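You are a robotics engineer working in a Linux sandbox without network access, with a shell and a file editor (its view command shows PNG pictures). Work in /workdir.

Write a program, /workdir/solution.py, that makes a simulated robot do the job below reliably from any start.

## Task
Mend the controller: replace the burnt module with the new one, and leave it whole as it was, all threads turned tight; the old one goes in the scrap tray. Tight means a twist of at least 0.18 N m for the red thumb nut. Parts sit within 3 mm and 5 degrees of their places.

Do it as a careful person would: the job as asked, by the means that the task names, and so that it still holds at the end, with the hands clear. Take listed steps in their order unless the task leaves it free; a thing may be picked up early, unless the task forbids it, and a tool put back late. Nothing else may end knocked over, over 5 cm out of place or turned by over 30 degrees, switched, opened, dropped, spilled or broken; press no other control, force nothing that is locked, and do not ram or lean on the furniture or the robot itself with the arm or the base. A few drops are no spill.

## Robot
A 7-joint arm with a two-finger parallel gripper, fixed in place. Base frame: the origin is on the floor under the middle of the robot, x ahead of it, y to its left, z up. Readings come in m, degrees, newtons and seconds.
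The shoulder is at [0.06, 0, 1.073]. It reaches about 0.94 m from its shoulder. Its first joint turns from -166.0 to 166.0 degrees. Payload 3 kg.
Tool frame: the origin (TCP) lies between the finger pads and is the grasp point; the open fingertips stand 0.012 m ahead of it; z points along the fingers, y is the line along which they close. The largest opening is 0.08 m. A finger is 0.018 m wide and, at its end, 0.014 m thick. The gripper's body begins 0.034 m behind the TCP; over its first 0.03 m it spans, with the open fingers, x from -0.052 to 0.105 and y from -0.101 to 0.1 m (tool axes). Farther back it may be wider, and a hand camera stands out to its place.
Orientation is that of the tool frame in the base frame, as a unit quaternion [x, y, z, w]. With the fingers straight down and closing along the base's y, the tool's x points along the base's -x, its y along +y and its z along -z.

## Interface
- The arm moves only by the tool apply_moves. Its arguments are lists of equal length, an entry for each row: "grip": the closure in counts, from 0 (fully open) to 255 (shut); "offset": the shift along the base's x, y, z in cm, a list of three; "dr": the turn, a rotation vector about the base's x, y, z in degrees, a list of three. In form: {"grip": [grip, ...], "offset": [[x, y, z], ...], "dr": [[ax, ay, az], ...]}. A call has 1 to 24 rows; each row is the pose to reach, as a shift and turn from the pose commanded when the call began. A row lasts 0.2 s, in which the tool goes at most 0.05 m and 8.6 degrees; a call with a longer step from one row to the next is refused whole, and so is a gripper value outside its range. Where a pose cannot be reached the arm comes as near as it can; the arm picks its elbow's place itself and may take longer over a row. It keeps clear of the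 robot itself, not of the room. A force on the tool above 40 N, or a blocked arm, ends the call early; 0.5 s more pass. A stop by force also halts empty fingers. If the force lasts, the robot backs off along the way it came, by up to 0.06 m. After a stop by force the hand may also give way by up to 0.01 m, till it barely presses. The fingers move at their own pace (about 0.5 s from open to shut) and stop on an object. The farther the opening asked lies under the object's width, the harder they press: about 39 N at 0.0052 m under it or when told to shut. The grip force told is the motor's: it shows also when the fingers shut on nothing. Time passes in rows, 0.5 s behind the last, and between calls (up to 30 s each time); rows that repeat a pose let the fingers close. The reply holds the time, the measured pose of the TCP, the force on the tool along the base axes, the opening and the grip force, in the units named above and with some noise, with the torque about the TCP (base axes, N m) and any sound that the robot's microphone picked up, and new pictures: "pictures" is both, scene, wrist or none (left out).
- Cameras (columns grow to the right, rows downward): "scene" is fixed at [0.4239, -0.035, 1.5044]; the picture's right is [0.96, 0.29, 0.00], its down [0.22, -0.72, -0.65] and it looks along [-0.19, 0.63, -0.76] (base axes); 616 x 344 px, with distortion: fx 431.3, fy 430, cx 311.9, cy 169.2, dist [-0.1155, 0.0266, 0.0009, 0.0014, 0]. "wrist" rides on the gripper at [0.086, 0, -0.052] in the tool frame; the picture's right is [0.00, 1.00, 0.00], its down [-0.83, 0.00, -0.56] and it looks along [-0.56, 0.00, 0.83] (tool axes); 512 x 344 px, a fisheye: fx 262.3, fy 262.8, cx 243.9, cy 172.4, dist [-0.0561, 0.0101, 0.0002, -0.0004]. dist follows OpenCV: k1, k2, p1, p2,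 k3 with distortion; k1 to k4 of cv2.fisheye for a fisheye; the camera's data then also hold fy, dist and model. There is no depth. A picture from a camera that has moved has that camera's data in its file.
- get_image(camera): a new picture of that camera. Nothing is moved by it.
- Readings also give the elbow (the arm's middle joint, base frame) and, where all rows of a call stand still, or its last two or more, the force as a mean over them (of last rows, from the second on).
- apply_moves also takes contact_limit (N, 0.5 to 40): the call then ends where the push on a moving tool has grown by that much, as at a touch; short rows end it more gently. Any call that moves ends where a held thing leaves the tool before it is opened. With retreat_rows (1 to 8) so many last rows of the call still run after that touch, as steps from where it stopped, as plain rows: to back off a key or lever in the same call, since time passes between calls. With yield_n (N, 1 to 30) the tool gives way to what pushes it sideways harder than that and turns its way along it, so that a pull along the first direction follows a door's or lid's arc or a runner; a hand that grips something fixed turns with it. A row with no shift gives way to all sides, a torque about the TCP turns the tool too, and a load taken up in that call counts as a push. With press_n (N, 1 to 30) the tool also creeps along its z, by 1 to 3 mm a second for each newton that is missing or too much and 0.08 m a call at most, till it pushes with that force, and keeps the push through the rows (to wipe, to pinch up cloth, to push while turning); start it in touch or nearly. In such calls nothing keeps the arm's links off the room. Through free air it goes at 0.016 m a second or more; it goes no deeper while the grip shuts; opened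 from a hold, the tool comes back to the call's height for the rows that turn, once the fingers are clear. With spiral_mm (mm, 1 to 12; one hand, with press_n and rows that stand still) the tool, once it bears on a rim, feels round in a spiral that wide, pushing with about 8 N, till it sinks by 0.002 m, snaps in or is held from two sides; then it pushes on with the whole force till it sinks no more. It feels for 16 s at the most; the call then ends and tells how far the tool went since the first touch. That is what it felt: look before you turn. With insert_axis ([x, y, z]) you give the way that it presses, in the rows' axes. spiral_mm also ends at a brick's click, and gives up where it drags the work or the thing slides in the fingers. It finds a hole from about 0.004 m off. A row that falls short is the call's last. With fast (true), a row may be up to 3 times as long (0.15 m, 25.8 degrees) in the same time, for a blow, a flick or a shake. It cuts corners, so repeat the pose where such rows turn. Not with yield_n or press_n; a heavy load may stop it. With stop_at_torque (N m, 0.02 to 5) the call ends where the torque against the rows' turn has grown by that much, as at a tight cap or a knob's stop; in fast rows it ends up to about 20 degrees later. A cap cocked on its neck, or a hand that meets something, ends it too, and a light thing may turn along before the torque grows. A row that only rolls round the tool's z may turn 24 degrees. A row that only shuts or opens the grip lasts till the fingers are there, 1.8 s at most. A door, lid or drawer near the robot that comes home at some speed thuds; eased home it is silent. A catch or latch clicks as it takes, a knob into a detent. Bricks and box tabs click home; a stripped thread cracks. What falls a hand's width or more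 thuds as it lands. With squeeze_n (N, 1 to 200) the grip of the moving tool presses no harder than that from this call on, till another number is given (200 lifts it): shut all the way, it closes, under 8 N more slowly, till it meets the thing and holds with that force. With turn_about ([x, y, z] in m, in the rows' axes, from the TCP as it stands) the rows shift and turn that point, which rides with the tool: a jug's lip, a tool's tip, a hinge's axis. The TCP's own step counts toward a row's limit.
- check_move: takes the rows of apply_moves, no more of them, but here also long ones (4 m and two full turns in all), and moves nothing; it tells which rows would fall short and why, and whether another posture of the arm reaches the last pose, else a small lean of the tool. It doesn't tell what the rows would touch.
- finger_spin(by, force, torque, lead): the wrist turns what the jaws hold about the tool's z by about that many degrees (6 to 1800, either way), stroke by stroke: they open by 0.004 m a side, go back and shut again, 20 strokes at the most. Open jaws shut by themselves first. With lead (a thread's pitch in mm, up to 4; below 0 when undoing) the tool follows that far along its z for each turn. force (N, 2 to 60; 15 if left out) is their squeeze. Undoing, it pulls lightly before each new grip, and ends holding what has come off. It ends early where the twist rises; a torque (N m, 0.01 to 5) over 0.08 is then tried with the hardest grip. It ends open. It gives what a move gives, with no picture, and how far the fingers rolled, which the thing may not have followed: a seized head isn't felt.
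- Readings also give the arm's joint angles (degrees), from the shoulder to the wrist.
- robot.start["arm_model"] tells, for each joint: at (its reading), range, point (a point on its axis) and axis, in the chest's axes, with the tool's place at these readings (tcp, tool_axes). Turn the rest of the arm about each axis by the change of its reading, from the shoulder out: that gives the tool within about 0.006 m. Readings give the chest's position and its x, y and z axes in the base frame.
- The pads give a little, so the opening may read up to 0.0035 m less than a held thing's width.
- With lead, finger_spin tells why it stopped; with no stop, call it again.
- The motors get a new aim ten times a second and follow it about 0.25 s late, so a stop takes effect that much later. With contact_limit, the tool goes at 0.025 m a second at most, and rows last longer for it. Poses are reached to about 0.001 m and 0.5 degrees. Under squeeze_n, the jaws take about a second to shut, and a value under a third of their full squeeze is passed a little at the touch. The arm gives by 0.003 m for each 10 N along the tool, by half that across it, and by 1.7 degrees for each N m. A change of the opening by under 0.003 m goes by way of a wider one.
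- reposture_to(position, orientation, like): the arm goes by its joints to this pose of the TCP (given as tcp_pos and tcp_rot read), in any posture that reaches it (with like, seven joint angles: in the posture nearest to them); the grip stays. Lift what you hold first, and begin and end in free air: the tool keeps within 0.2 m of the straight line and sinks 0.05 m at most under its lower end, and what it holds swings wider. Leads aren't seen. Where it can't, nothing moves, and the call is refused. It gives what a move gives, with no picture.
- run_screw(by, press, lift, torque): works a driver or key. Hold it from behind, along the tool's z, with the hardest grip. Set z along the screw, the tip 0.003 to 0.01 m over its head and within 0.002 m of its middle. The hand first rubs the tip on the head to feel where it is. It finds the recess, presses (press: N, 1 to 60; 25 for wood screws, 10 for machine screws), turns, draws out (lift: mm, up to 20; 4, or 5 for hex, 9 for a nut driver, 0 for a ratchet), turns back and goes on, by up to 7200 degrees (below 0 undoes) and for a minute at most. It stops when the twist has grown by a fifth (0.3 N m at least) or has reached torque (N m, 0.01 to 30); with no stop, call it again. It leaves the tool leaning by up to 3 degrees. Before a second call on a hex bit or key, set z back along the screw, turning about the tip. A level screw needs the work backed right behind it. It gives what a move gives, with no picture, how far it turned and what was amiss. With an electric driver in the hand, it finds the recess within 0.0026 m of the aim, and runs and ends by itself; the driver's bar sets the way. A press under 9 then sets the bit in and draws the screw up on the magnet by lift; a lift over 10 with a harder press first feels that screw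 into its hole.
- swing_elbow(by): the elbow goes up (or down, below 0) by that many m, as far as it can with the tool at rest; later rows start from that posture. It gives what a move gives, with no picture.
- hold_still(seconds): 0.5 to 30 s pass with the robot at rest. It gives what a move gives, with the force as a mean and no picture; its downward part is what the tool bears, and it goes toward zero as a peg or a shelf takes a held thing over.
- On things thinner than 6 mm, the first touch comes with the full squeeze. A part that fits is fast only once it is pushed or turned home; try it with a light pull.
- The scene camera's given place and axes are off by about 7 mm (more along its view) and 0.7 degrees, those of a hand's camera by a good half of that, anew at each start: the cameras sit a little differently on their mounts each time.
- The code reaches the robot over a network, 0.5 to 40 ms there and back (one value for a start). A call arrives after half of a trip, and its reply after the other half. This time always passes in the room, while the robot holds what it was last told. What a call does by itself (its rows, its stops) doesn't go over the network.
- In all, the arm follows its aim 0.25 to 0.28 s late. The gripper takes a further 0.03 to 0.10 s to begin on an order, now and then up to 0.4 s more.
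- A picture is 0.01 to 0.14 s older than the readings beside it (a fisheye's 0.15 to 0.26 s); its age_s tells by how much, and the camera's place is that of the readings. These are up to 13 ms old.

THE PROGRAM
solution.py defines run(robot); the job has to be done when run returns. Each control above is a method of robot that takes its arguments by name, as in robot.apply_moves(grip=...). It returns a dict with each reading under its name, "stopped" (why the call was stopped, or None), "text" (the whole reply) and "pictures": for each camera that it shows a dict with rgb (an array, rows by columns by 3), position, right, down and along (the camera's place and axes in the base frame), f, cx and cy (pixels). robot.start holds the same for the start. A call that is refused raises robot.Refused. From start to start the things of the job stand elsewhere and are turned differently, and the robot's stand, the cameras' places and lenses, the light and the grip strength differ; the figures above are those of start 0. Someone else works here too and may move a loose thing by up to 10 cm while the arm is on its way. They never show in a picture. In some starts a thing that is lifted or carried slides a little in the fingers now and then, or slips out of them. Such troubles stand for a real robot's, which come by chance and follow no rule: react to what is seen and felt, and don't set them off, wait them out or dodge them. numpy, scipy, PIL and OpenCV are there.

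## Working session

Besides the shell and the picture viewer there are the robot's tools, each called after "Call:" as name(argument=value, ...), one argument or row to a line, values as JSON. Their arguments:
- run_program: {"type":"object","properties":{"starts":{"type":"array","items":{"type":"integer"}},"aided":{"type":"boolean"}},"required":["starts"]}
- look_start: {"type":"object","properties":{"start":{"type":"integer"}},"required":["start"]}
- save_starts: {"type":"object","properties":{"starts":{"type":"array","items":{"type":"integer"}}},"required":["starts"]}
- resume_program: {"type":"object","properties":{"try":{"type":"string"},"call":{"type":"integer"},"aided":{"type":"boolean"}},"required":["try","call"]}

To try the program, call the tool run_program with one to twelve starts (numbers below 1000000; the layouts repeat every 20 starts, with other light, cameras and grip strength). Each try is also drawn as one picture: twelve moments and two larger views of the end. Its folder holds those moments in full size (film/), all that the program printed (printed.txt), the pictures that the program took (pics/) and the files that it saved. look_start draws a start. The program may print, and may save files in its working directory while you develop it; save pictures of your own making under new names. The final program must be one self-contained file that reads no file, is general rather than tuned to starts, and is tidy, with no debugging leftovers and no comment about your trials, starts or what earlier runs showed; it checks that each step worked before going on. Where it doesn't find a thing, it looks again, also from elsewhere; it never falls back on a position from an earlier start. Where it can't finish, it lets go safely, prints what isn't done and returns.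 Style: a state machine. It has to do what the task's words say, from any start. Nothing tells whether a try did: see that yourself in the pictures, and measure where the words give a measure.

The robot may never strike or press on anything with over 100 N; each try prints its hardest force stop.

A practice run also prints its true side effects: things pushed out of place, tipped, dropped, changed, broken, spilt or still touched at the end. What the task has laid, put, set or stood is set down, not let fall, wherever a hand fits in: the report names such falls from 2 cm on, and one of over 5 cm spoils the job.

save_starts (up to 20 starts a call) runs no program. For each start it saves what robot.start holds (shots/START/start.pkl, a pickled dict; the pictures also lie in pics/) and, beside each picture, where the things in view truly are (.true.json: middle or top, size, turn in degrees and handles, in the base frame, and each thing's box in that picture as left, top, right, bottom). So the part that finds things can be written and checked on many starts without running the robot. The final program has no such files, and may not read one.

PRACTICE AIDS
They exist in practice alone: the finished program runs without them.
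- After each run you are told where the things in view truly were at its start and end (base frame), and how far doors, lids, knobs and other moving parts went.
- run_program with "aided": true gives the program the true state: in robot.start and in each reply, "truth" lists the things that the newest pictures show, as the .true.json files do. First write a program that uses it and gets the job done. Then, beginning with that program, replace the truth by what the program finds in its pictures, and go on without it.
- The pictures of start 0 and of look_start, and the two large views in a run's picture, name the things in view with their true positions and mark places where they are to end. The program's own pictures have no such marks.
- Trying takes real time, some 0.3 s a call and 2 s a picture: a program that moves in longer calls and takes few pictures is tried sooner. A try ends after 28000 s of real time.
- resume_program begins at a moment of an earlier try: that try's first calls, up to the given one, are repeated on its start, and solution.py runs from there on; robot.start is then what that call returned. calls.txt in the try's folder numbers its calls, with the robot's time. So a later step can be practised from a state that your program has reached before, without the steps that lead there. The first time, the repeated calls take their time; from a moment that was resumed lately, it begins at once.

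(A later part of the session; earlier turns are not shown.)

```bash
cd /workdir && cat build.py && cat ed.py && sed -n 1,330p solution.py
```

```text
import sys,glob
s=''.join(open(f).read() for f in sorted(glob.glob('src/[a-y]_*.py')))
open('lib.py','w').write(s)
if len(sys.argv)>1:
    if sys.argv[1]!='final': s+=''.join(open(f).read() for f in sys.argv[1:])
    open('solution.py','w').write(s)
def sub(f,a,b,n=1):
    s=open(f).read(); assert s.count(a)>=1,(f,a); assert n==0 or s.count(a)==n,(f,a,s.count(a)); open(f,'w').write(s.replace(a,b))
def cut(f,a,b,new=''):
    s=open(f).read(); i=s.index(a); j=s.index(b,i) if b else len(s); open(f,'w').write(s[:i]+new+s[j:])
A,B,C,D,Ee,F,G,H=['/workdir/src/'+x for x in 'a_geometry.py b_vision.py c_search.py d_arm.py e_bench.py f_plan.py g_skills.py h_job.py'.split()]
T='/workdir/dbg_tail.py'
"""Mend the heater controller: swap its burnt power module for the new one.

Lengths are in metres and angles in degrees. The controller's frame lies in the middle of its top
face, with x along the clamp bar and y toward the back. A part's frame lies in its middle.
"""
import itertools
from collections import Counter
from enum import Enum
from functools import cached_property, lru_cache
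from typing import NamedTuple

import cv2
import numpy as np
from scipy import ndimage
from scipy.spatial.transform import Rotation

X, Y, Z = np.eye(3)


class Setback(Exception):
    """A step did not work out and has to be tried afresh."""


# ---------------------------------------------------------------------------------------- geometry

def unit(v):
    return v / (np.linalg.norm(v, axis=-1, keepdims=True) + 1e-12)


def wrap(angle):
    return (angle + 180) % 360 - 180


def angle_between(a, b):
    return np.degrees(np.arccos(np.clip(unit(a) @ unit(b), -1, 1)))


def turn(axis, angle):
    return Rotation.from_rotvec(np.radians(angle) * unit(axis)).as_matrix()


def swing(a, b):
    """The shortest turn that takes direction a to direction b."""
    return turn(np.cross(a, b), angle_between(a, b))


def squared_to(R, direction):
    """The orientation turned so that its axis nearest to the direction lies along it."""
    along = direction @ R
    k = np.abs(along).argmax()
    return swing(R[:, k], np.sign(along[k]) * direction) @ R


def lattice(*axes):
    return np.array(list(itertools.product(*axes)), float)


class Pose:
    """A place and an orientation."""

    def __init__(self, p=(0, 0, 0), R=np.eye(3)):
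        self.p, self.R = np.array(p, float), np.array(R, float)

    @property
    def yaw(self):
        return np.degrees(np.arctan2(self.R[1, 0], self.R[0, 0]))

    def at(self, points):
        return np.asarray(points, float) @ self.R.T + self.p

    def local(self, points):
        return (np.asarray(points, float) - self.p) @ self.R

    def __mul__(self, other):
        return Pose(self.at(other.p), self.R @ other.R)

    def inverse(self):
        return Pose(-self.p @ self.R, self.R.T)

    def shifted(self, shift):
        return Pose(self.p + shift, self.R)

    def gap_to(self, other):
        """The shift and the turn (radians) that lead to the other pose."""
        return np.r_[other.p - self.p, Rotation.from_matrix(other.R @ self.R.T).as_rotvec()]

    def nudged(self, step, axes):
        """Shifted by step[:3] and turned about its origin by step[3:] (radians), along the given axes."""
        return Pose(self.p + axes @ step[:3], Rotation.from_rotvec(axes @ step[3:6]).as_matrix() @ self.R)


class Box:
    """A box between two corners, given in some frame."""

    def __init__(self, frame, low, high):
        self.pose = frame * Pose(np.add(low, high) / 2)
        self.half = np.abs(np.subtract(high, low)) / 2

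    def distance(self, points):
        beyond = np.abs(self.pose.local(points)) - self.half
        return np.linalg.norm(np.maximum(beyond, 0), axis=-1) + np.minimum(beyond.max(-1), 0)

    def skin(self, spacing):
        """Points all over the surface."""
        points = lattice(*(np.linspace(-h, h, 2 + int(2 * h / spacing)) for h in self.half))
        return self.pose.at(points[np.any(np.isclose(np.abs(points), self.half), axis=1)])

    def hides(self, eye, points, depth=0.004):
        origin = self.pose.local(eye)
        way = self.pose.local(points) - origin
        heading = unit(way) + 1e-9
        a, b = (-self.half - origin) / heading, (self.half - origin) / heading
        enter, leave = np.minimum(a, b).max(-1), np.maximum(a, b).min(-1)
        return (enter < leave) & (leave > 0) & (enter < np.linalg.norm(way, axis=-1) - depth)


def hidden(boxes, eye, points):
    return np.any([np.zeros(len(points), bool)] + [box.hides(eye, points) for box in boxes], axis=0)


class Shape:
    """An upright convex prism, perhaps narrower at its foot or on a wider plate, and the mix of colour
    channels in which it stands out."""

    def __init__(self, outline, height, spacing, foot=1.0, plate=None, **colour):
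        self.plate, self.colour = plate, colour
        n = len(outline)
        low = np.column_stack([foot * outline, np.full(n, -height / 2)])
        high = np.column_stack([outline, np.full(n, height / 2)])
        self.half = high.max(0)
        self.normals = np.vstack([unit(np.cross(np.roll(low, -1, 0) - low, high - low)), Z, -Z])
        self.offsets = np.r_[np.sum(self.normals[:n] * low, 1), height / 2, height / 2]
        samples = []
        for i in range(n):
            j = (i + 1) % n
            for a, b, face in ((high[i], high[j], n), (low[i], low[j], n + 1), (low[j], high[j], j)):
                count = round(np.linalg.norm(b - a) / spacing)
                samples += [(a + (b - a) * (k + 0.5) / count, unit(b - a), (i, face)) for k in range(count)]
        self.points, self.tangents, self.faces = (np.array(column) for column in zip(*samples))

    @classmethod
    def cuboid(cls, x, y, z, spacing, **more):
        return cls(np.array([[1, 1], [-1, 1], [-1, -1], [1, -1]]) * [x / 2, y / 2], z, spacing, **more)

    @classmethod
    def chamfered(cls, x, y, z, chamfer, spacing, **more):
        corner = np.array([[x / 2, y / 2 - chamfer], [x / 2 - chamfer, y / 2]])
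        half = np.vstack([corner, corner[::-1] * [-1, 1]])
        return cls(np.vstack([half, -half]), z, spacing, **more)

    @classmethod
    def cylinder(cls, radius, z, spacing, **more):
        angles = np.linspace(0, 2 * np.pi, 32, endpoint=False)
        return cls(radius * np.column_stack([np.cos(angles), np.sin(angles)]), z, spacing, **more)

    def outline(self, eye, creases=False):
        """Points on the edges that bound the shape as seen from `eye`, and those edges' directions."""
        facing = (self.normals @ eye > self.offsets)[self.faces]
        on = facing[:, 0] != facing[:, 1]
        if creases:
            on |= facing[:, 0] & (np.sum(self.normals[self.faces[:, 0]] * self.normals[self.faces[:, 1]], 1) < 0.5)
        return self.points[on], self.tangents[on]

    def box(self, pose, margin=0.0):
        return Box(pose, -self.half - margin, self.half + margin)


BLOCK = Shape.cuboid(0.2303, 0.1003, 0.0002, 0.004, light=0.5, green=-1.5)
NUT = Shape.cylinder(0.0127, 0.0092, 0.002, warm=1.0, green=-1.0)
BAR = Shape.cuboid(0.224, 0.016, 0.010, 0.002, light=-0.5, tint=-1.0, warm=-1.5)
MODULE = Shape.cuboid(0.0253, 0.035, 0.0165, 0.002, plate=([-0.014, -0.021, -0.0125], [0.014, 0.021, -0.0085]), light=-0.5, tint=-1.0)
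TRAY = Shape.chamfered(0.098, 0.083, 0.0255, 0.005, 0.005, foot=0.97, warm=1.0, green=0.5)
PAD = Shape.cuboid(0.069, 0.069, 0.012, 0.005, green=-2.0)

BLOCK_HEIGHT = 0.045
STUD_X, STUD_TOP = 0.098, 0.040
SOCKET_X = (-0.05, 0.0, 0.05)
BAR_Z, NUT_Z, MODULE_Z = 0.025, 0.0404, 0.0119

TAB = Shape.cuboid(0.0063, 0.0008, 0.008, 0.002)
NUT_DETAIL = [(NUT, Pose()), (Shape.cylinder(0.0075, 0.0058, 0.0015), Pose([0, 0, -0.0075]))]
NUT_DETAIL += [(Shape.cylinder(0.0034, 0.0002, 0.0006), Pose([0, 0, z])) for z in (0.0046, -0.0104)]
BAR_DETAIL = [(BAR, Pose())] + [(Shape.cylinder(0.004, 0.0002, 0.0006), Pose([x, 0, 0.005])) for x in (-STUD_X, STUD_X)]
MODULE_DETAIL = [(MODULE, Pose()), (Shape.cuboid(0.028, 0.042, 0.003, 0.002), Pose([0, 0, -0.0104]))]
MODULE_DETAIL += [(TAB, Pose([x, y, 0.0121])) for x, y in ((-0.007, -0.0135), (0.007, -0.0135), (0, 0.0135))]


# ------------------------------------------------------------------------------------------ vision

class View:
    """One picture with its camera, and the parts of the hand that stand in its way."""

    def __init__(self, picture, mount=Pose(), screens=()):
        self.rgb = picture["rgb"].astype(np.float32)
        self.focal = np.array([picture["f"], picture.get("fy", picture["f"])])
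        self.centre = np.array([picture["cx"], picture["cy"]])
        self.dist = np.array(picture.get("dist", np.zeros(5)), float)
        self.fisheye = picture.get("model") == "fisheye"
        axes = np.array([picture["right"], picture["down"], picture["along"]]).T
        self.nominal = Pose(picture["position"], Rotation.from_matrix(axes).as_matrix())
        self.camera = self.nominal * mount
        self.screens = list(screens)
        self.images = {}

    @cached_property
    def channels(self):
        red, green, blue = np.moveaxis(np.log(cv2.GaussianBlur(self.rgb, (0, 0), 0.6) + 8), 2, 0)
        greenness = green - (red + blue) / 2
        return {"light": (red + green + blue) / 3, "green": greenness, "tint": np.abs(greenness), "warm": (red - blue) / 2}

    def image(self, shape):
        """A picture in which the shape is brighter than what surrounds it."""
        if shape not in self.images:
            self.images[shape] = sum(weight * self.channels[name] for name, weight in shape.colour.items())
        return self.images[shape]

    @cached_property
    def mat(self):
        """Where the picture shows the bare green mat."""
        green, warm, light = (cv2.blur(self.channels[name], (3, 3)) for name in ("green", "warm", "light"))
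        greenish = (green >= min(0.1, np.percentile(green, 90))) & (green - warm >= np.percentile(green - warm, 40))
        alike = (np.abs(green - np.median(green[greenish])) < 0.075) & (np.abs(warm - np.median(warm[greenish])) < 0.1)
        return alike & (light > np.median(light[greenish]) - 0.6)

    @cached_property
    def sharpness(self):
        """How strongly the colour changes across lines that run in each of eight directions."""
        colour = np.dstack([self.channels[name] for name in ("light", "green", "warm")])
        dx, dy = (cv2.Sobel(colour, cv2.CV_32F, *order, scale=1 / 8) for order in ((1, 0), (0, 1)))
        changes = (np.linalg.norm(np.cos(a) * dy - np.sin(a) * dx, axis=2).astype(np.float32) for a in np.arange(8) * np.pi / 8)
        return [cv2.GaussianBlur(change / (change + 0.1), (0, 0), 0.7) for change in changes]

    def bend(self, t):
        s, k = t * t, self.dist
        return 1 + s * (k[0] + s * (k[1] + (s * (k[2] + s * k[3]) if self.fisheye else 0)))

    def project(self, points):
        q = self.camera.local(points)
        r = np.hypot(q[..., 0], q[..., 1]) + 1e-12
        angle = np.minimum(np.arctan2(r, q[..., 2]), 1.5)
        t = angle if self.fisheye else np.tan(angle)
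        return q[..., :2] * (t * self.bend(t) / r)[..., None] * self.focal + self.centre

    def ray(self, pixels):
        m = (np.asarray(pixels, float) - self.centre) / self.focal
        t = bent = np.linalg.norm(m, axis=-1) + 1e-12
        for _ in range(8):
            t = bent / self.bend(t)
        angle = t if self.fisheye else np.arctan(t)
        return np.concatenate([m * (np.sin(angle) / bent)[..., None], np.cos(angle)[..., None]], -1) @ self.camera.R.T

    def shows(self, points, screens=()):
        pixels = self.project(points)
        within = np.all((pixels > 5) & (pixels < np.array(self.rgb.shape[1::-1]) - 6), axis=-1)
        within &= np.linalg.norm((pixels - self.centre) / self.focal, axis=-1) < 0.95
        return within & ~hidden(self.screens + list(screens), self.camera.p, points)

    def outline(self, shape, pose, screens):
        """The shape's outline as far as it is in view: points, their pixels and the inward directions."""
        points, tangents = shape.outline(pose.local(self.camera.p))
        points, tangents = pose.at(points), tangents @ pose.R.T
        seen = self.shows(points, list(screens) + ([Box(pose, *shape.plate)] if shape.plate else []))
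        points, tangents = points[seen], tangents[seen]
        pixels = self.project(points)
        along = unit(self.project(points + 1e-4 * tangents) - pixels)
        inward = along[:, ::-1] * [-1, 1]
        deeper = self.project(points + 1e-3 * (pose.p - points)) - pixels
        return points, pixels, inward * np.sign(np.sum(inward * deeper, 1))[:, None]

    def edges(self, shape, pose, screens, reach):
        """The outline's points that have an edge within `reach` pixels, each with the normal of the
        plane through that edge and the camera; and how many points are in view."""
        points, pixels, inward = self.outline(shape, pose, screens)
        if not len(points):
            return points, points, 0
        along = inward[:, ::-1] * [-1, 1]
        steps = np.arange(-reach - 3, reach + 3.1, 0.5)
        comb = pixels[:, None, None] + inward[:, None, None] * steps[:, None, None] + along[:, None, None] * [[-1], [0], [1]]
        rows, lines = np.arange(len(points)), comb.reshape(len(points), -1, 2)
        rise = slope(sample(self.image(shape), lines).reshape(comb.shape[:3]).mean(2))
        best = np.argmax(rise[:, 6:-6] * (1 - 0.3 * (steps[6:-6] / reach) ** 2), 1) + 6
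        colours = sample(self.rgb, lines).reshape(comb.shape[:3] + (3,)).mean(2)
        change = unit(colours[rows, best + 4] - colours[rows, best - 4])
        sharp = slope(np.sum(colours * change[:, None], 2))
        peak = np.argmax(np.where(np.abs(np.arange(len(steps)) - best[:, None]) <= 3, sharp, -np.inf), 1)
        a, b, c = (sharp[rows, peak + k] for k in (-1, 0, 1))
        found = (rise[rows, best] > 0.025) & (b >= a) & (b >= c) & (b > 1.5)
        shift = steps[peak] + 0.25 * (a - c) / np.minimum(a - 2 * b + c, -1e-9)
        hits = (pixels + inward * shift[:, None])[found]
        planes = unit(np.cross(self.ray(hits), self.ray(hits + along[found])))
        return points[found], planes, len(points)


def sample(image, pixels):
    grid = np.asarray(pixels, np.float32)
    values = cv2.remap(image, grid.reshape(-1, grid.shape[-2], 2), None, cv2.INTER_LINEAR, borderMode=cv2.BORDER_REPLICATE)
    return values.reshape(grid.shape[:-1] + image.shape[2:])


def slope(profiles):
    return 2 * ndimage.gaussian_filter1d(profiles, 1.2, axis=1, order=1, mode="nearest")


def slack(across, up, tilt, yaw):
    """How freely a fit may shift and turn a thing."""
    return np.r_[across, across, up, np.radians([tilt, tilt, yaw])]


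def lever(points, origin, planes, axes):
    return np.hstack([planes @ axes, np.cross(points - origin, planes) @ axes])


def edge_equations(view, pieces, pose, screens, reach, axes):
    """Misses in pixels, their change with the pose and with the camera, and the count of points in view."""
    found = [view.edges(shape, pose * offset, screens, reach) for shape, offset in pieces]
    points, planes = (np.vstack([f[k] for f in found]) for k in (0, 1))
    sight = points - view.camera.p
    planes = planes * (view.focal[0] / np.linalg.norm(sight, axis=1))[:, None]
    return (np.sum(planes * sight, 1), lever(points, pose.p, planes, axes),
            -lever(points, view.camera.p, planes, view.camera.R), sum(f[2] for f in found))


def robust_step(misses, changes, freedom, gone, scale):
    """The step that best undoes the misses, wild ones aside, while the way gone stays within `freedom`."""
    step, stiffness = np.zeros(len(freedom)), 1 / freedom ** 2
    for softness in (4, 2, 1, 1, 1):
        weights = 1 / (1 + ((misses + changes @ step) / (scale * softness)) ** 2) ** 2
        weighted = changes.T * weights
        step = -np.linalg.solve(weighted @ changes + np.diag(stiffness), weighted @ misses + stiffness * gone)
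    return step
```

```bash
cd /workdir && sed -n 330,730p solution.py
```

```text
    return step


def fit(pieces, pose, views, screens, freedom, axes=np.eye(3), reaches=(6, 4, 3, 2)):
    """Pulls a model's outline onto the edges in the pictures. Gives the pose and the share that matches."""
    gone = np.zeros(6)
    for reach in reaches:
        misses, changes, _, counts = zip(*(edge_equations(view, pieces, pose, screens, reach, axes) for view in views))
        misses, changes = np.concatenate(misses), np.vstack(changes)
        step = robust_step(misses, changes, freedom, gone, 0.4 + 0.2 * reach)
        pose, gone = pose.nudged(step, axes), gone + step
    return pose, np.sum(np.abs(misses + changes @ step) < 1.0) / max(sum(counts), 20 * min(len(views), 3))


def best_matches(pieces, poses, shifts, views, screens, count):
    """Tries each pose at each shift, and gives those whose outline has the most contrast."""
    ranked = []
    for pose in poses:
        total, weight = np.zeros(len(shifts)), 20
        for view, (shape, offset) in itertools.product(views, pieces):
            points, pixels, inward = view.outline(shape, pose * offset, screens)
            if len(points):
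                keep = slice(None, None, 1 + len(points) // 50)
                middle = (pose * offset).p
                moved = pixels[keep] + (view.project(middle + shifts) - view.project(middle))[:, None]
                image = view.image(shape)
                contrast = sample(image, moved + 3 * inward[keep]) - sample(image, moved - 3 * inward[keep])
                total += np.clip(contrast, -0.3, 0.3).sum(1)
                weight += moved.shape[1]
        ranked.append((total.max() / weight, pose.shifted(shifts[total.argmax()])))
    return [pose for _, pose in sorted(ranked, key=lambda entry: -entry[0])[:count]]


def calibrate(pieces, pose, views, screens):
    """Finds a level thing and the wrist camera's error on its mount together, from several views."""
    gone, mount = np.zeros(12), Pose()
    freedom = np.r_[slack(0.05, 0.05, 1e-3, 20), slack(0.003, 0.003, 0.3, 0.3)]
    shifts = lattice(np.arange(-0.021, 0.022, 0.003), np.arange(-0.021, 0.022, 0.003), [0])
    for view in views:
        view.camera = view.nominal
    apparent = [fit(pieces, best_matches(pieces, [pose], shifts, [view], screens, 1)[0], [view], screens,
                    slack(0.01, 0.01, 1, 3))[0] for view in views]
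    for reach in (0, 0, 4, 3, 2, 2):
        misses, changes, count = [], [], 0
        for view, seen in zip(views, apparent):
            if reach:
                miss, by_pose, by_camera, in_view = edge_equations(view, pieces, pose, screens, reach, np.eye(3))
            else:
                miss, by_pose, by_camera, in_view = edge_equations(view, pieces, seen, screens, 2, np.eye(3))
                miss = miss + by_pose @ seen.gap_to(pose)
            misses.append(miss)
            changes.append(np.hstack([by_pose, by_camera]))
            count += in_view
        misses, changes = np.concatenate(misses), np.vstack(changes)
        step = robust_step(misses, changes, freedom, gone, 0.4 + 0.2 * reach if reach else 6)
        pose, mount, gone = pose.nudged(step[:6], np.eye(3)), mount.nudged(step[6:], mount.R), gone + step
        for k, view in enumerate(views):
            moved = view.nominal * mount * view.camera.inverse()
            view.camera, apparent[k] = view.nominal * mount, moved * apparent[k]
    return pose, mount, np.sum(np.abs(misses + changes @ step) < 1.0) / max(count, 20)


WHOLE_CONTROLLER = [(BLOCK, Pose())] + [(NUT, Pose([x, 0, NUT_Z])) for x in (-STUD_X, STUD_X)]


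def controller_screens(block):
    """What stands on the closed controller and may hide its rim."""
    return [Box(block, [-0.113, -0.010, 0.019], [0.113, 0.010, 0.030]), Box(block, [-0.066, -0.02, 0.002], [0.066, 0.02, 0.028])]


def spot_controller(view, shoulder):
    """The controller's rough pose from one picture, by its two red nuts and its rim; or None."""
    red = (view.image(NUT) > 0.55) & (view.channels["green"] < -0.18)
    _, _, stats, middles = cv2.connectedComponentsWithStats(ndimage.binary_closing(red).astype(np.uint8))
    spots = [(view.ray(middle), stat[cv2.CC_STAT_AREA]) for middle, stat in zip(middles[1:], stats[1:])]
    spots = [(ray, area) for ray, area in spots if area > 12 and ray[2] < -0.2]
    best, best_share = None, 0.45
    for (a, area_a), (b, area_b) in itertools.combinations(spots, 2):
        a, b = a / -a[2], b / -b[2]
        drop = 2 * STUD_X / np.linalg.norm(a - b)
        expected = np.pi * (0.013 * view.focal[0] / (drop * np.linalg.norm(a + b) / 2)) ** 2
        if not 0.25 < min(area_a, area_b) / expected <= max(area_a, area_b) / expected < 2.5:
            continue
        middle = view.camera.p + drop * (a + b) / 2 - NUT_Z * Z
        along = unit(b - a) * np.sign(np.cross(b - a, middle - shoulder)[2])
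        pose = Pose(middle, np.column_stack([along, np.cross(Z, along), Z]))
        pose, share = fit(WHOLE_CONTROLLER, pose, [view], controller_screens(pose), slack(0.01, 0.01, 1e-3, 3))
        if share > best_share:
            best, best_share = pose, share
    return best


CELL = 0.004
MAP_X, MAP_Y = np.arange(-0.42, 0.42, CELL), np.arange(-0.34, 0.30, CELL)
MAP_SIZE = (len(MAP_X), len(MAP_Y))


def overhead_map(views, images, screens, frame, level):
    """The pictures laid over each other on a level plane, and where any of them shows that plane."""
    grid = frame.at(lattice(MAP_X, MAP_Y, [level]))
    total, weight = np.zeros(MAP_SIZE, np.float32), np.zeros(MAP_SIZE, np.float32)
    for view, image in zip(views, images):
        seen = view.shows(grid, screens).reshape(MAP_SIZE)
        total += seen * sample(image, view.project(grid).reshape(MAP_SIZE + (2,)))
        weight += seen
    return total / np.maximum(weight, 1), (weight > 0).astype(np.float32)


def likely_poses(shape, views, screens, frame, level, count):
    """Where on a level a patch of the shape's colour and size stands out on all sides: (contrast, pose)."""
    images = [view.image(shape) - np.median(view.image(shape)[view.mat]) for view in views]
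    values, known = overhead_map(views, images, screens, frame, level)
    a, b = shape.half[:2]
    span = CELL * np.arange(-int(np.hypot(a, b) / CELL) - 5, int(np.hypot(a, b) / CELL) + 6)
    yaws = np.arange(0, 180, np.clip(np.degrees(b / a), 4, 15))

    def mean(mask, least):
        kernel = (mask / mask.sum()).astype(np.float32)
        share = cv2.filter2D(known, -1, kernel, borderType=cv2.BORDER_CONSTANT)
        total = cv2.filter2D(values, -1, kernel, borderType=cv2.BORDER_CONSTANT)
        return np.where(share > least, total / np.maximum(share, least), np.nan)

    responses = []
    for yaw in yaws:
        x, y = np.moveaxis((lattice(span, span, [0]) @ turn(Z, yaw))[:, :2].reshape(len(span), len(span), 2), 2, 0)
        inner = mean((np.abs(x) < a) & (np.abs(y) < b), 0.5)
        sides = [(np.abs(x) < a) & (np.abs(y - s * (b + 0.011)) < 0.005) for s in (-1, 1)]
        sides += [(np.abs(y) < b) & (np.abs(x - s * (a + 0.011)) < 0.005) for s in (-1, 1)]
        contrasts = np.sort(np.nan_to_num([inner - mean(side, 0.3) for side in sides], nan=9), axis=0)
        contrasts = np.where(contrasts > 8, contrasts[0], contrasts)
        responses.append(np.where(contrasts[0] > 8, 0, 0.5 * contrasts[0] + 0.5 * contrasts.mean(0)))
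    best, which = np.max(responses, axis=0), np.argmax(responses, axis=0)
    peaks = np.argwhere((best == ndimage.maximum_filter(best, 9)) & (best > 0.08))
    found = [(best[i, j], frame * Pose([MAP_X[i], MAP_Y[j], level], turn(Z, yaws[which[i, j]]))) for i, j in peaks]
    return sorted(found, key=lambda entry: -entry[0])[:count]


def surface_warmth(pose, views, screens):
    """How brown a module's body looks."""
    spots = lattice([-0.008, 0, 0.008], [-0.0175, 0.0175], [-0.003, 0, 0.004])
    normals = np.sign(spots * Y) @ pose.R.T
    values = []
    for view in views:
        points = pose.at(spots)
        seen = view.shows(points, screens) & (np.sum(unit(view.camera.p - points) * normals, 1) > 0.25)
        values += list(sample(view.channels["warm"] - view.channels["green"], view.project(points))[0 + np.flatnonzero(seen)])
    return np.mean(values) if values else 0.0


def tab_evidence(pose, views, screens):
    """Above zero if the module's single tab is at its +y end and the pair at its -y end.

    The tabs are mirrors. From outside a tab shows the bench and is lighter than the black top behind
    it; from inside it shows that top and is darker than what lies behind it.
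    """
    evidence = 0.0
    for view, end in itertools.product(views, (-1, 1)):
        spots = lattice([-0.007, 0, 0.007], [end * 0.0135], [0.0125, 0.014])
        points = pose.at(np.vstack([spots + dx * X for dx in (-0.001, 0, 0.001)]))
        toward = unit(pose.local(view.camera.p) - spots.mean(0))
        if abs(toward[1]) > max(0.35, 1.3 * abs(toward[0])) and view.shows(points, screens).all():
            left, middle, right = sample(view.channels["light"], view.project(points)).reshape(3, 3, 2).mean((0, 2))
            lighter = np.median([middle - left, middle - right, 0])
            from_outside = toward[1] * end > 0
            evidence += end * np.clip(lighter, -0.5, 0.5) * (0.5 if from_outside else -1.0)
    return evidence


def wireframe(pieces, pose, view, screens=()):
    """Points on all of a model's edges that are in view, and the direction of each in the picture."""
    points, tangents = [], []
    for shape, offset in pieces:
        placed = pose * offset
        own, along = shape.outline(placed.local(view.camera.p), creases=True)
        own, along = placed.at(own), along @ placed.R.T
        seen = view.shows(own, screens)
        for other, other_offset in pieces:
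            seen &= ~other.box(pose * other_offset).hides(view.camera.p, own, 0.002) | (other is shape)
        points.append(own[seen])
        tangents.append(along[seen])
    points, tangents = np.vstack(points), np.vstack(tangents)
    run = view.project(points + 1e-4 * tangents) - view.project(points)
    return points, np.round(np.arctan2(run[:, 1], run[:, 0]) / (np.pi / 8)).astype(int) % 8


def detail_match(pieces, pose, views, screens):
    """How sharp the pictures are, on average, along a model's edges."""
    values = []
    for view in views:
        points, directions = wireframe(pieces, pose, view, screens)
        pixels = view.project(points)
        values += [sample(view.sharpness[k], pixels[directions == k]) for k in set(directions)]
    return np.concatenate(values).mean() if values else 0.0


def find_in_hand(part, expected, view, screens, axes):
    """Where a held part lies between the pads, which let it shift and turn only in their own plane;
    and how well its edges and its colour match there."""
    screens = [box for box in screens if box.distance(expected.p) < 0.04]

    def strengths(pose, shifts):
        points, directions = wireframe(part.detail, pose, view, screens)
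        pixels = view.project(points + shifts[:, None])
        total = sum((sample(view.sharpness[k], pixels[:, directions == k]).sum(1) for k in set(directions)), np.zeros(len(shifts)))
        total /= max(len(points), 30)
        rim, _, inward = view.outline(part.shape, pose, screens)
        if part.colourful and len(rim):
            pixels, image = view.project(rim + shifts[:, None]), view.image(part.shape)
            contrast = sample(image, pixels + 3 * inward) - sample(image, pixels - 3 * inward)
            total += 0.5 * np.clip(contrast, -0.3, 0.3).sum(1) / max(len(rim), 15)
        return total

    def search(pose, spans, step, pitches):
        shifts = step * lattice(*(np.arange(-span, span + 1) for span in spans)) @ axes.T
        tries = [Pose(pose.p, turn(axes[:, 1], pitch) @ pose.R) for pitch in pitches]
        scores = np.array([strengths(turned, shifts) for turned in tries])
        scores -= 3 * np.linalg.norm(pose.p + shifts - expected.p, axis=1)
        scores -= 0.002 * np.array([[angle_between(turned.R[:, 2], expected.R[:, 2])] for turned in tries])
        i, j = np.unravel_index(scores.argmax(), scores.shape)
        return tries[i].shifted(shifts[j]), scores[i, j]

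    def polish(pose):
        for _ in range(2):
            pose, score = search(pose, (4, 1, 4), 0.00025, np.arange(-1.5, 1.6, 0.5))
        return pose, score

    near = polish(search(expected, (2, 3, 2), 0.0005, [0])[0])
    far = polish(search(near[0], (17, 0, 17), 0.0007, np.arange(-30, 31, 2))[0])
    return far if far[1] > near[1] + 0.02 else near


# --------------------------------------------------------------------------------------------- arm

DOWN = np.diag([-1.0, 1.0, -1.0])
FULL_OPENING = 0.08
WRIST_BACK, WRIST_OFFSET, ARM_LENGTH = 0.207, 0.088, 0.716
UNDER_WRIST = lattice(np.linspace(-0.05, 0.05, 5), np.linspace(-0.05, 0.05, 5), [-0.075])
ROLL_MIDDLE, ROLL_RANGE = 45, 150
OUT_OF_REACH = "out of reach"
USUAL_MISS, LARGEST_NUDGE = slack(0.0012, 0.0012, 0.8, 0.8), slack(0.0005, 0.0005, 0.25, 0.25)


def pointing(point, yaw, axis=-Z):
    """A pose of the tool with the fingers along `axis`, rolled to `yaw`."""
    return Pose(point, swing(-Z, axis) @ turn(Z, yaw) @ DOWN)


def heading(tool):
    flat = swing(tool.R[:, 2], -Z) @ tool.R
    return np.degrees(np.arctan2(-flat[1, 0], -flat[0, 0]))


def finger_boxes(tool, opening, margin=0.0):
    segments = ((0.009, 0.0, 0.015, -0.012, 0.012), (0.010, 0.004, 0.027, -0.024, -0.010), (0.012, 0.010, 0.040, -0.036, -0.021))
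    return [Box(tool, [-x - margin, side * (opening / 2 + inner), back], [x + margin, side * (opening / 2 + outer + margin), front + margin])
            for x, inner, outer, back, front in segments for side in (-1, 1)]


def palm_box(tool):
    return Box(tool, [-0.028, -0.102, -0.11], [0.028, 0.102, -0.034])


@lru_cache(maxsize=None)
def hand_skin(opening):
    """Points all over the hand in the tool's frame, and the room that each should have."""
    fingers = np.vstack([box.skin(0.007) for box in finger_boxes(Pose(), opening)])
    camera, back, wrist = (Box(Pose(), low, high) for low, high in (
        ([0.04, -0.024, -0.11], [0.112, 0.024, -0.040]), ([-0.054, -0.04, -0.11], [0, 0.04, -0.036]), ([-0.05, -0.05, -0.26], [0.05, 0.05, -0.11])))
    body = np.vstack([box.skin(0.012) for box in (palm_box(Pose()), camera, back)])
    body = np.vstack([body[body[:, 2] > -0.06], wrist.skin(0.05), camera.skin(0.04), palm_box(Pose()).skin(0.04)])
    return np.vstack([fingers, body]), np.r_[np.zeros(len(fingers)), np.full(len(body), 0.004)]


class Arm:
    """The robot's controls, in terms of poses. `tool` is the measured pose and `aim` the commanded one."""

    def __init__(self, robot):
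        self.robot, self.reading = robot, robot.start
        self.shoulder = np.add(robot.start["chest position"], robot.start["arm_model"]["point"][1])
        self.aim, self.opening = self.tool, FULL_OPENING
        self.lens = self.tool.inverse() * View(robot.start["pictures"]["wrist"]).nominal

    @property
    def tool(self):
        return Pose(self.reading["tcp_pos"], Rotation.from_quat(self.reading["tcp_rot"]).as_matrix())

    @property
    def gap(self):
        return self.reading["finger_gap"]

    @property
    def gripping(self):
        return self.reading["grasp_force"] > 3 and self.gap > 0.005

    @property
    def pull(self):
        """The downward force on the tool, in newtons."""
        return -self.reading["ft_force"][2]

    def azimuth(self, point):
        return np.degrees(np.arctan2(point[1] - self.shoulder[1], point[0] - self.shoulder[0]))

    def wrist(self, tool):
        """Where the forearm ends at a pose of the tool."""
        axis = tool.R[:, 2]
        way = tool.p - WRIST_BACK * axis - self.shoulder
        return self.shoulder + way - WRIST_OFFSET * unit(way - (way @ axis) * axis)

    def overreach(self, tool):
        """By how much the pose lies beyond the arm's reach."""
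        return np.linalg.norm(self.wrist(tool) - self.shoulder) - ARM_LENGTH

    def roll(self, tool):
        """How far the pose turns the last joint from the middle of its range."""
        return wrap(heading(tool) - self.azimuth(tool.p) - ROLL_MIDDLE)

    def can_take(self, tool):
        return self.overreach(tool) <= 0 and abs(self.roll(tool)) <= ROLL_RANGE

    def within_reach(self, tool):
        return tool.shifted(unit((self.shoulder - tool.p) * [1, 1, 0]) * 1.1 * max(0, self.overreach(tool) + 0.008))

    def aimed_at(self, point, yaw, distance, tilt):
        """The tool's pose at which the wrist camera looks at a point, so far off the vertical."""
        R = pointing(point, yaw).R @ turn(Y, angle_between(self.lens.R[:, 2], Z) - tilt)
        return self.within_reach(Pose(point - R @ self.lens.at(distance * Z), R))

    def path(self, start, goal, step):
        """Poses from start to goal, rolling the way round that the last joint allows."""
        joint = self.azimuth(self.tool.p) - self.reading["joint angles"][6]
        first = joint + wrap(heading(start) - joint)
        last = first + wrap(heading(goal) - first)
        if abs(last - first) > 20:
            last = self.azimuth(goal.p) + ROLL_MIDDLE + self.roll(goal)
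        a, b = start.R[:, 2], goal.R[:, 2]
        count = int(max(np.linalg.norm(goal.p - start.p) / step, (abs(last - first) + angle_between(a, b)) / 8)) + 1
        return [pointing(start.p + k * (goal.p - start.p), first + k * (last - first), a + k * (b - a))
                for k in np.arange(1, count + 1) / count]

    def follow(self, poses, rest=1, **options):
        """Goes through the poses. Gives the reason if the arm stopped on the way."""
        rows = list(poses) + [poses[-1]] * rest
        grip = round(255 * (1 - self.opening / FULL_OPENING))
        for first in range(0, len(rows), 20):
            batch = rows[first:first + 20]
            self.reading = self.robot.apply_moves(
                grip=[grip] * len(batch), offset=[(100 * (row.p - self.aim.p)).tolist() for row in batch],
                dr=[Rotation.from_matrix(row.R @ self.aim.R.T).as_rotvec(degrees=True).tolist() for row in batch], **options)
            stopped = self.reading["stopped"] or (OUT_OF_REACH if OUT_OF_REACH in self.reading["text"] else None)
            self.aim = self.tool if stopped or "press_n" in options else batch[-1]
            if stopped:
                return stopped
        if "contact_limit" in options:
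            miss = self.aim.gap_to(self.tool)
            self.aim = self.aim.nudged(miss - np.clip(miss, -USUAL_MISS, USUAL_MISS), np.eye(3))
        return None

    def move(self, goal, step=0.03, **options):
        return self.follow(self.path(self.aim, goal, step), **options)

    def shift(self, way, step=0.03, **options):
        return self.move(self.aim.shifted(way), step, **options)

    def settle(self, goal, within, span=0.02):
        """Works the tool onto a pose, until things up to `span` from it are that near their places."""
        for attempt in range(8):
            miss = goal.gap_to(self.tool)
            if np.linalg.norm(miss[:3] * [1, 1, 0.4]) + span * np.linalg.norm(miss[3:] * [0.4, 0.4, 1]) < within * (1 + attempt / 6):
                return
            if attempt:
                self.aim = self.aim.nudged(np.clip(0.6 * miss, -LARGEST_NUDGE, LARGEST_NUDGE), np.eye(3))
            if self.move(goal, 0.005, contact_limit=10):
                return

    def set_jaws(self, opening):
        self.opening = opening
        self.follow([self.aim])

    def twist(self, angle):
        """Rolls the tool round its own axis. Gives the torque that then resists a clockwise roll."""
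        self.move(Pose(self.aim.p, self.aim.R @ turn(Z, angle)))
        return -np.array(self.reading["torque"]) @ self.tool.R[:, 2]

    def press_down(self, force, **options):
        self.follow([self.aim], rest=3, press_n=force, insert_axis=[0, 0, -1], **options)

    def spin(self, **options):
        self.reading = self.robot.finger_spin(**options)
        self.aim, self.opening = self.tool, 0.0 if self.gripping else self.gap
        return self.reading["stopped"] or ""

    def picture(self, camera):
        return self.robot.get_image(camera=camera)["pictures"][camera]


# ------------------------------------------------------------------------------------------- bench

class Thing:
    """Something on the bench, and where it is believed to be. `lies` are the ways that it can lie,
    each with the turns to try, and `faces` the ways up that have the same outline."""
```

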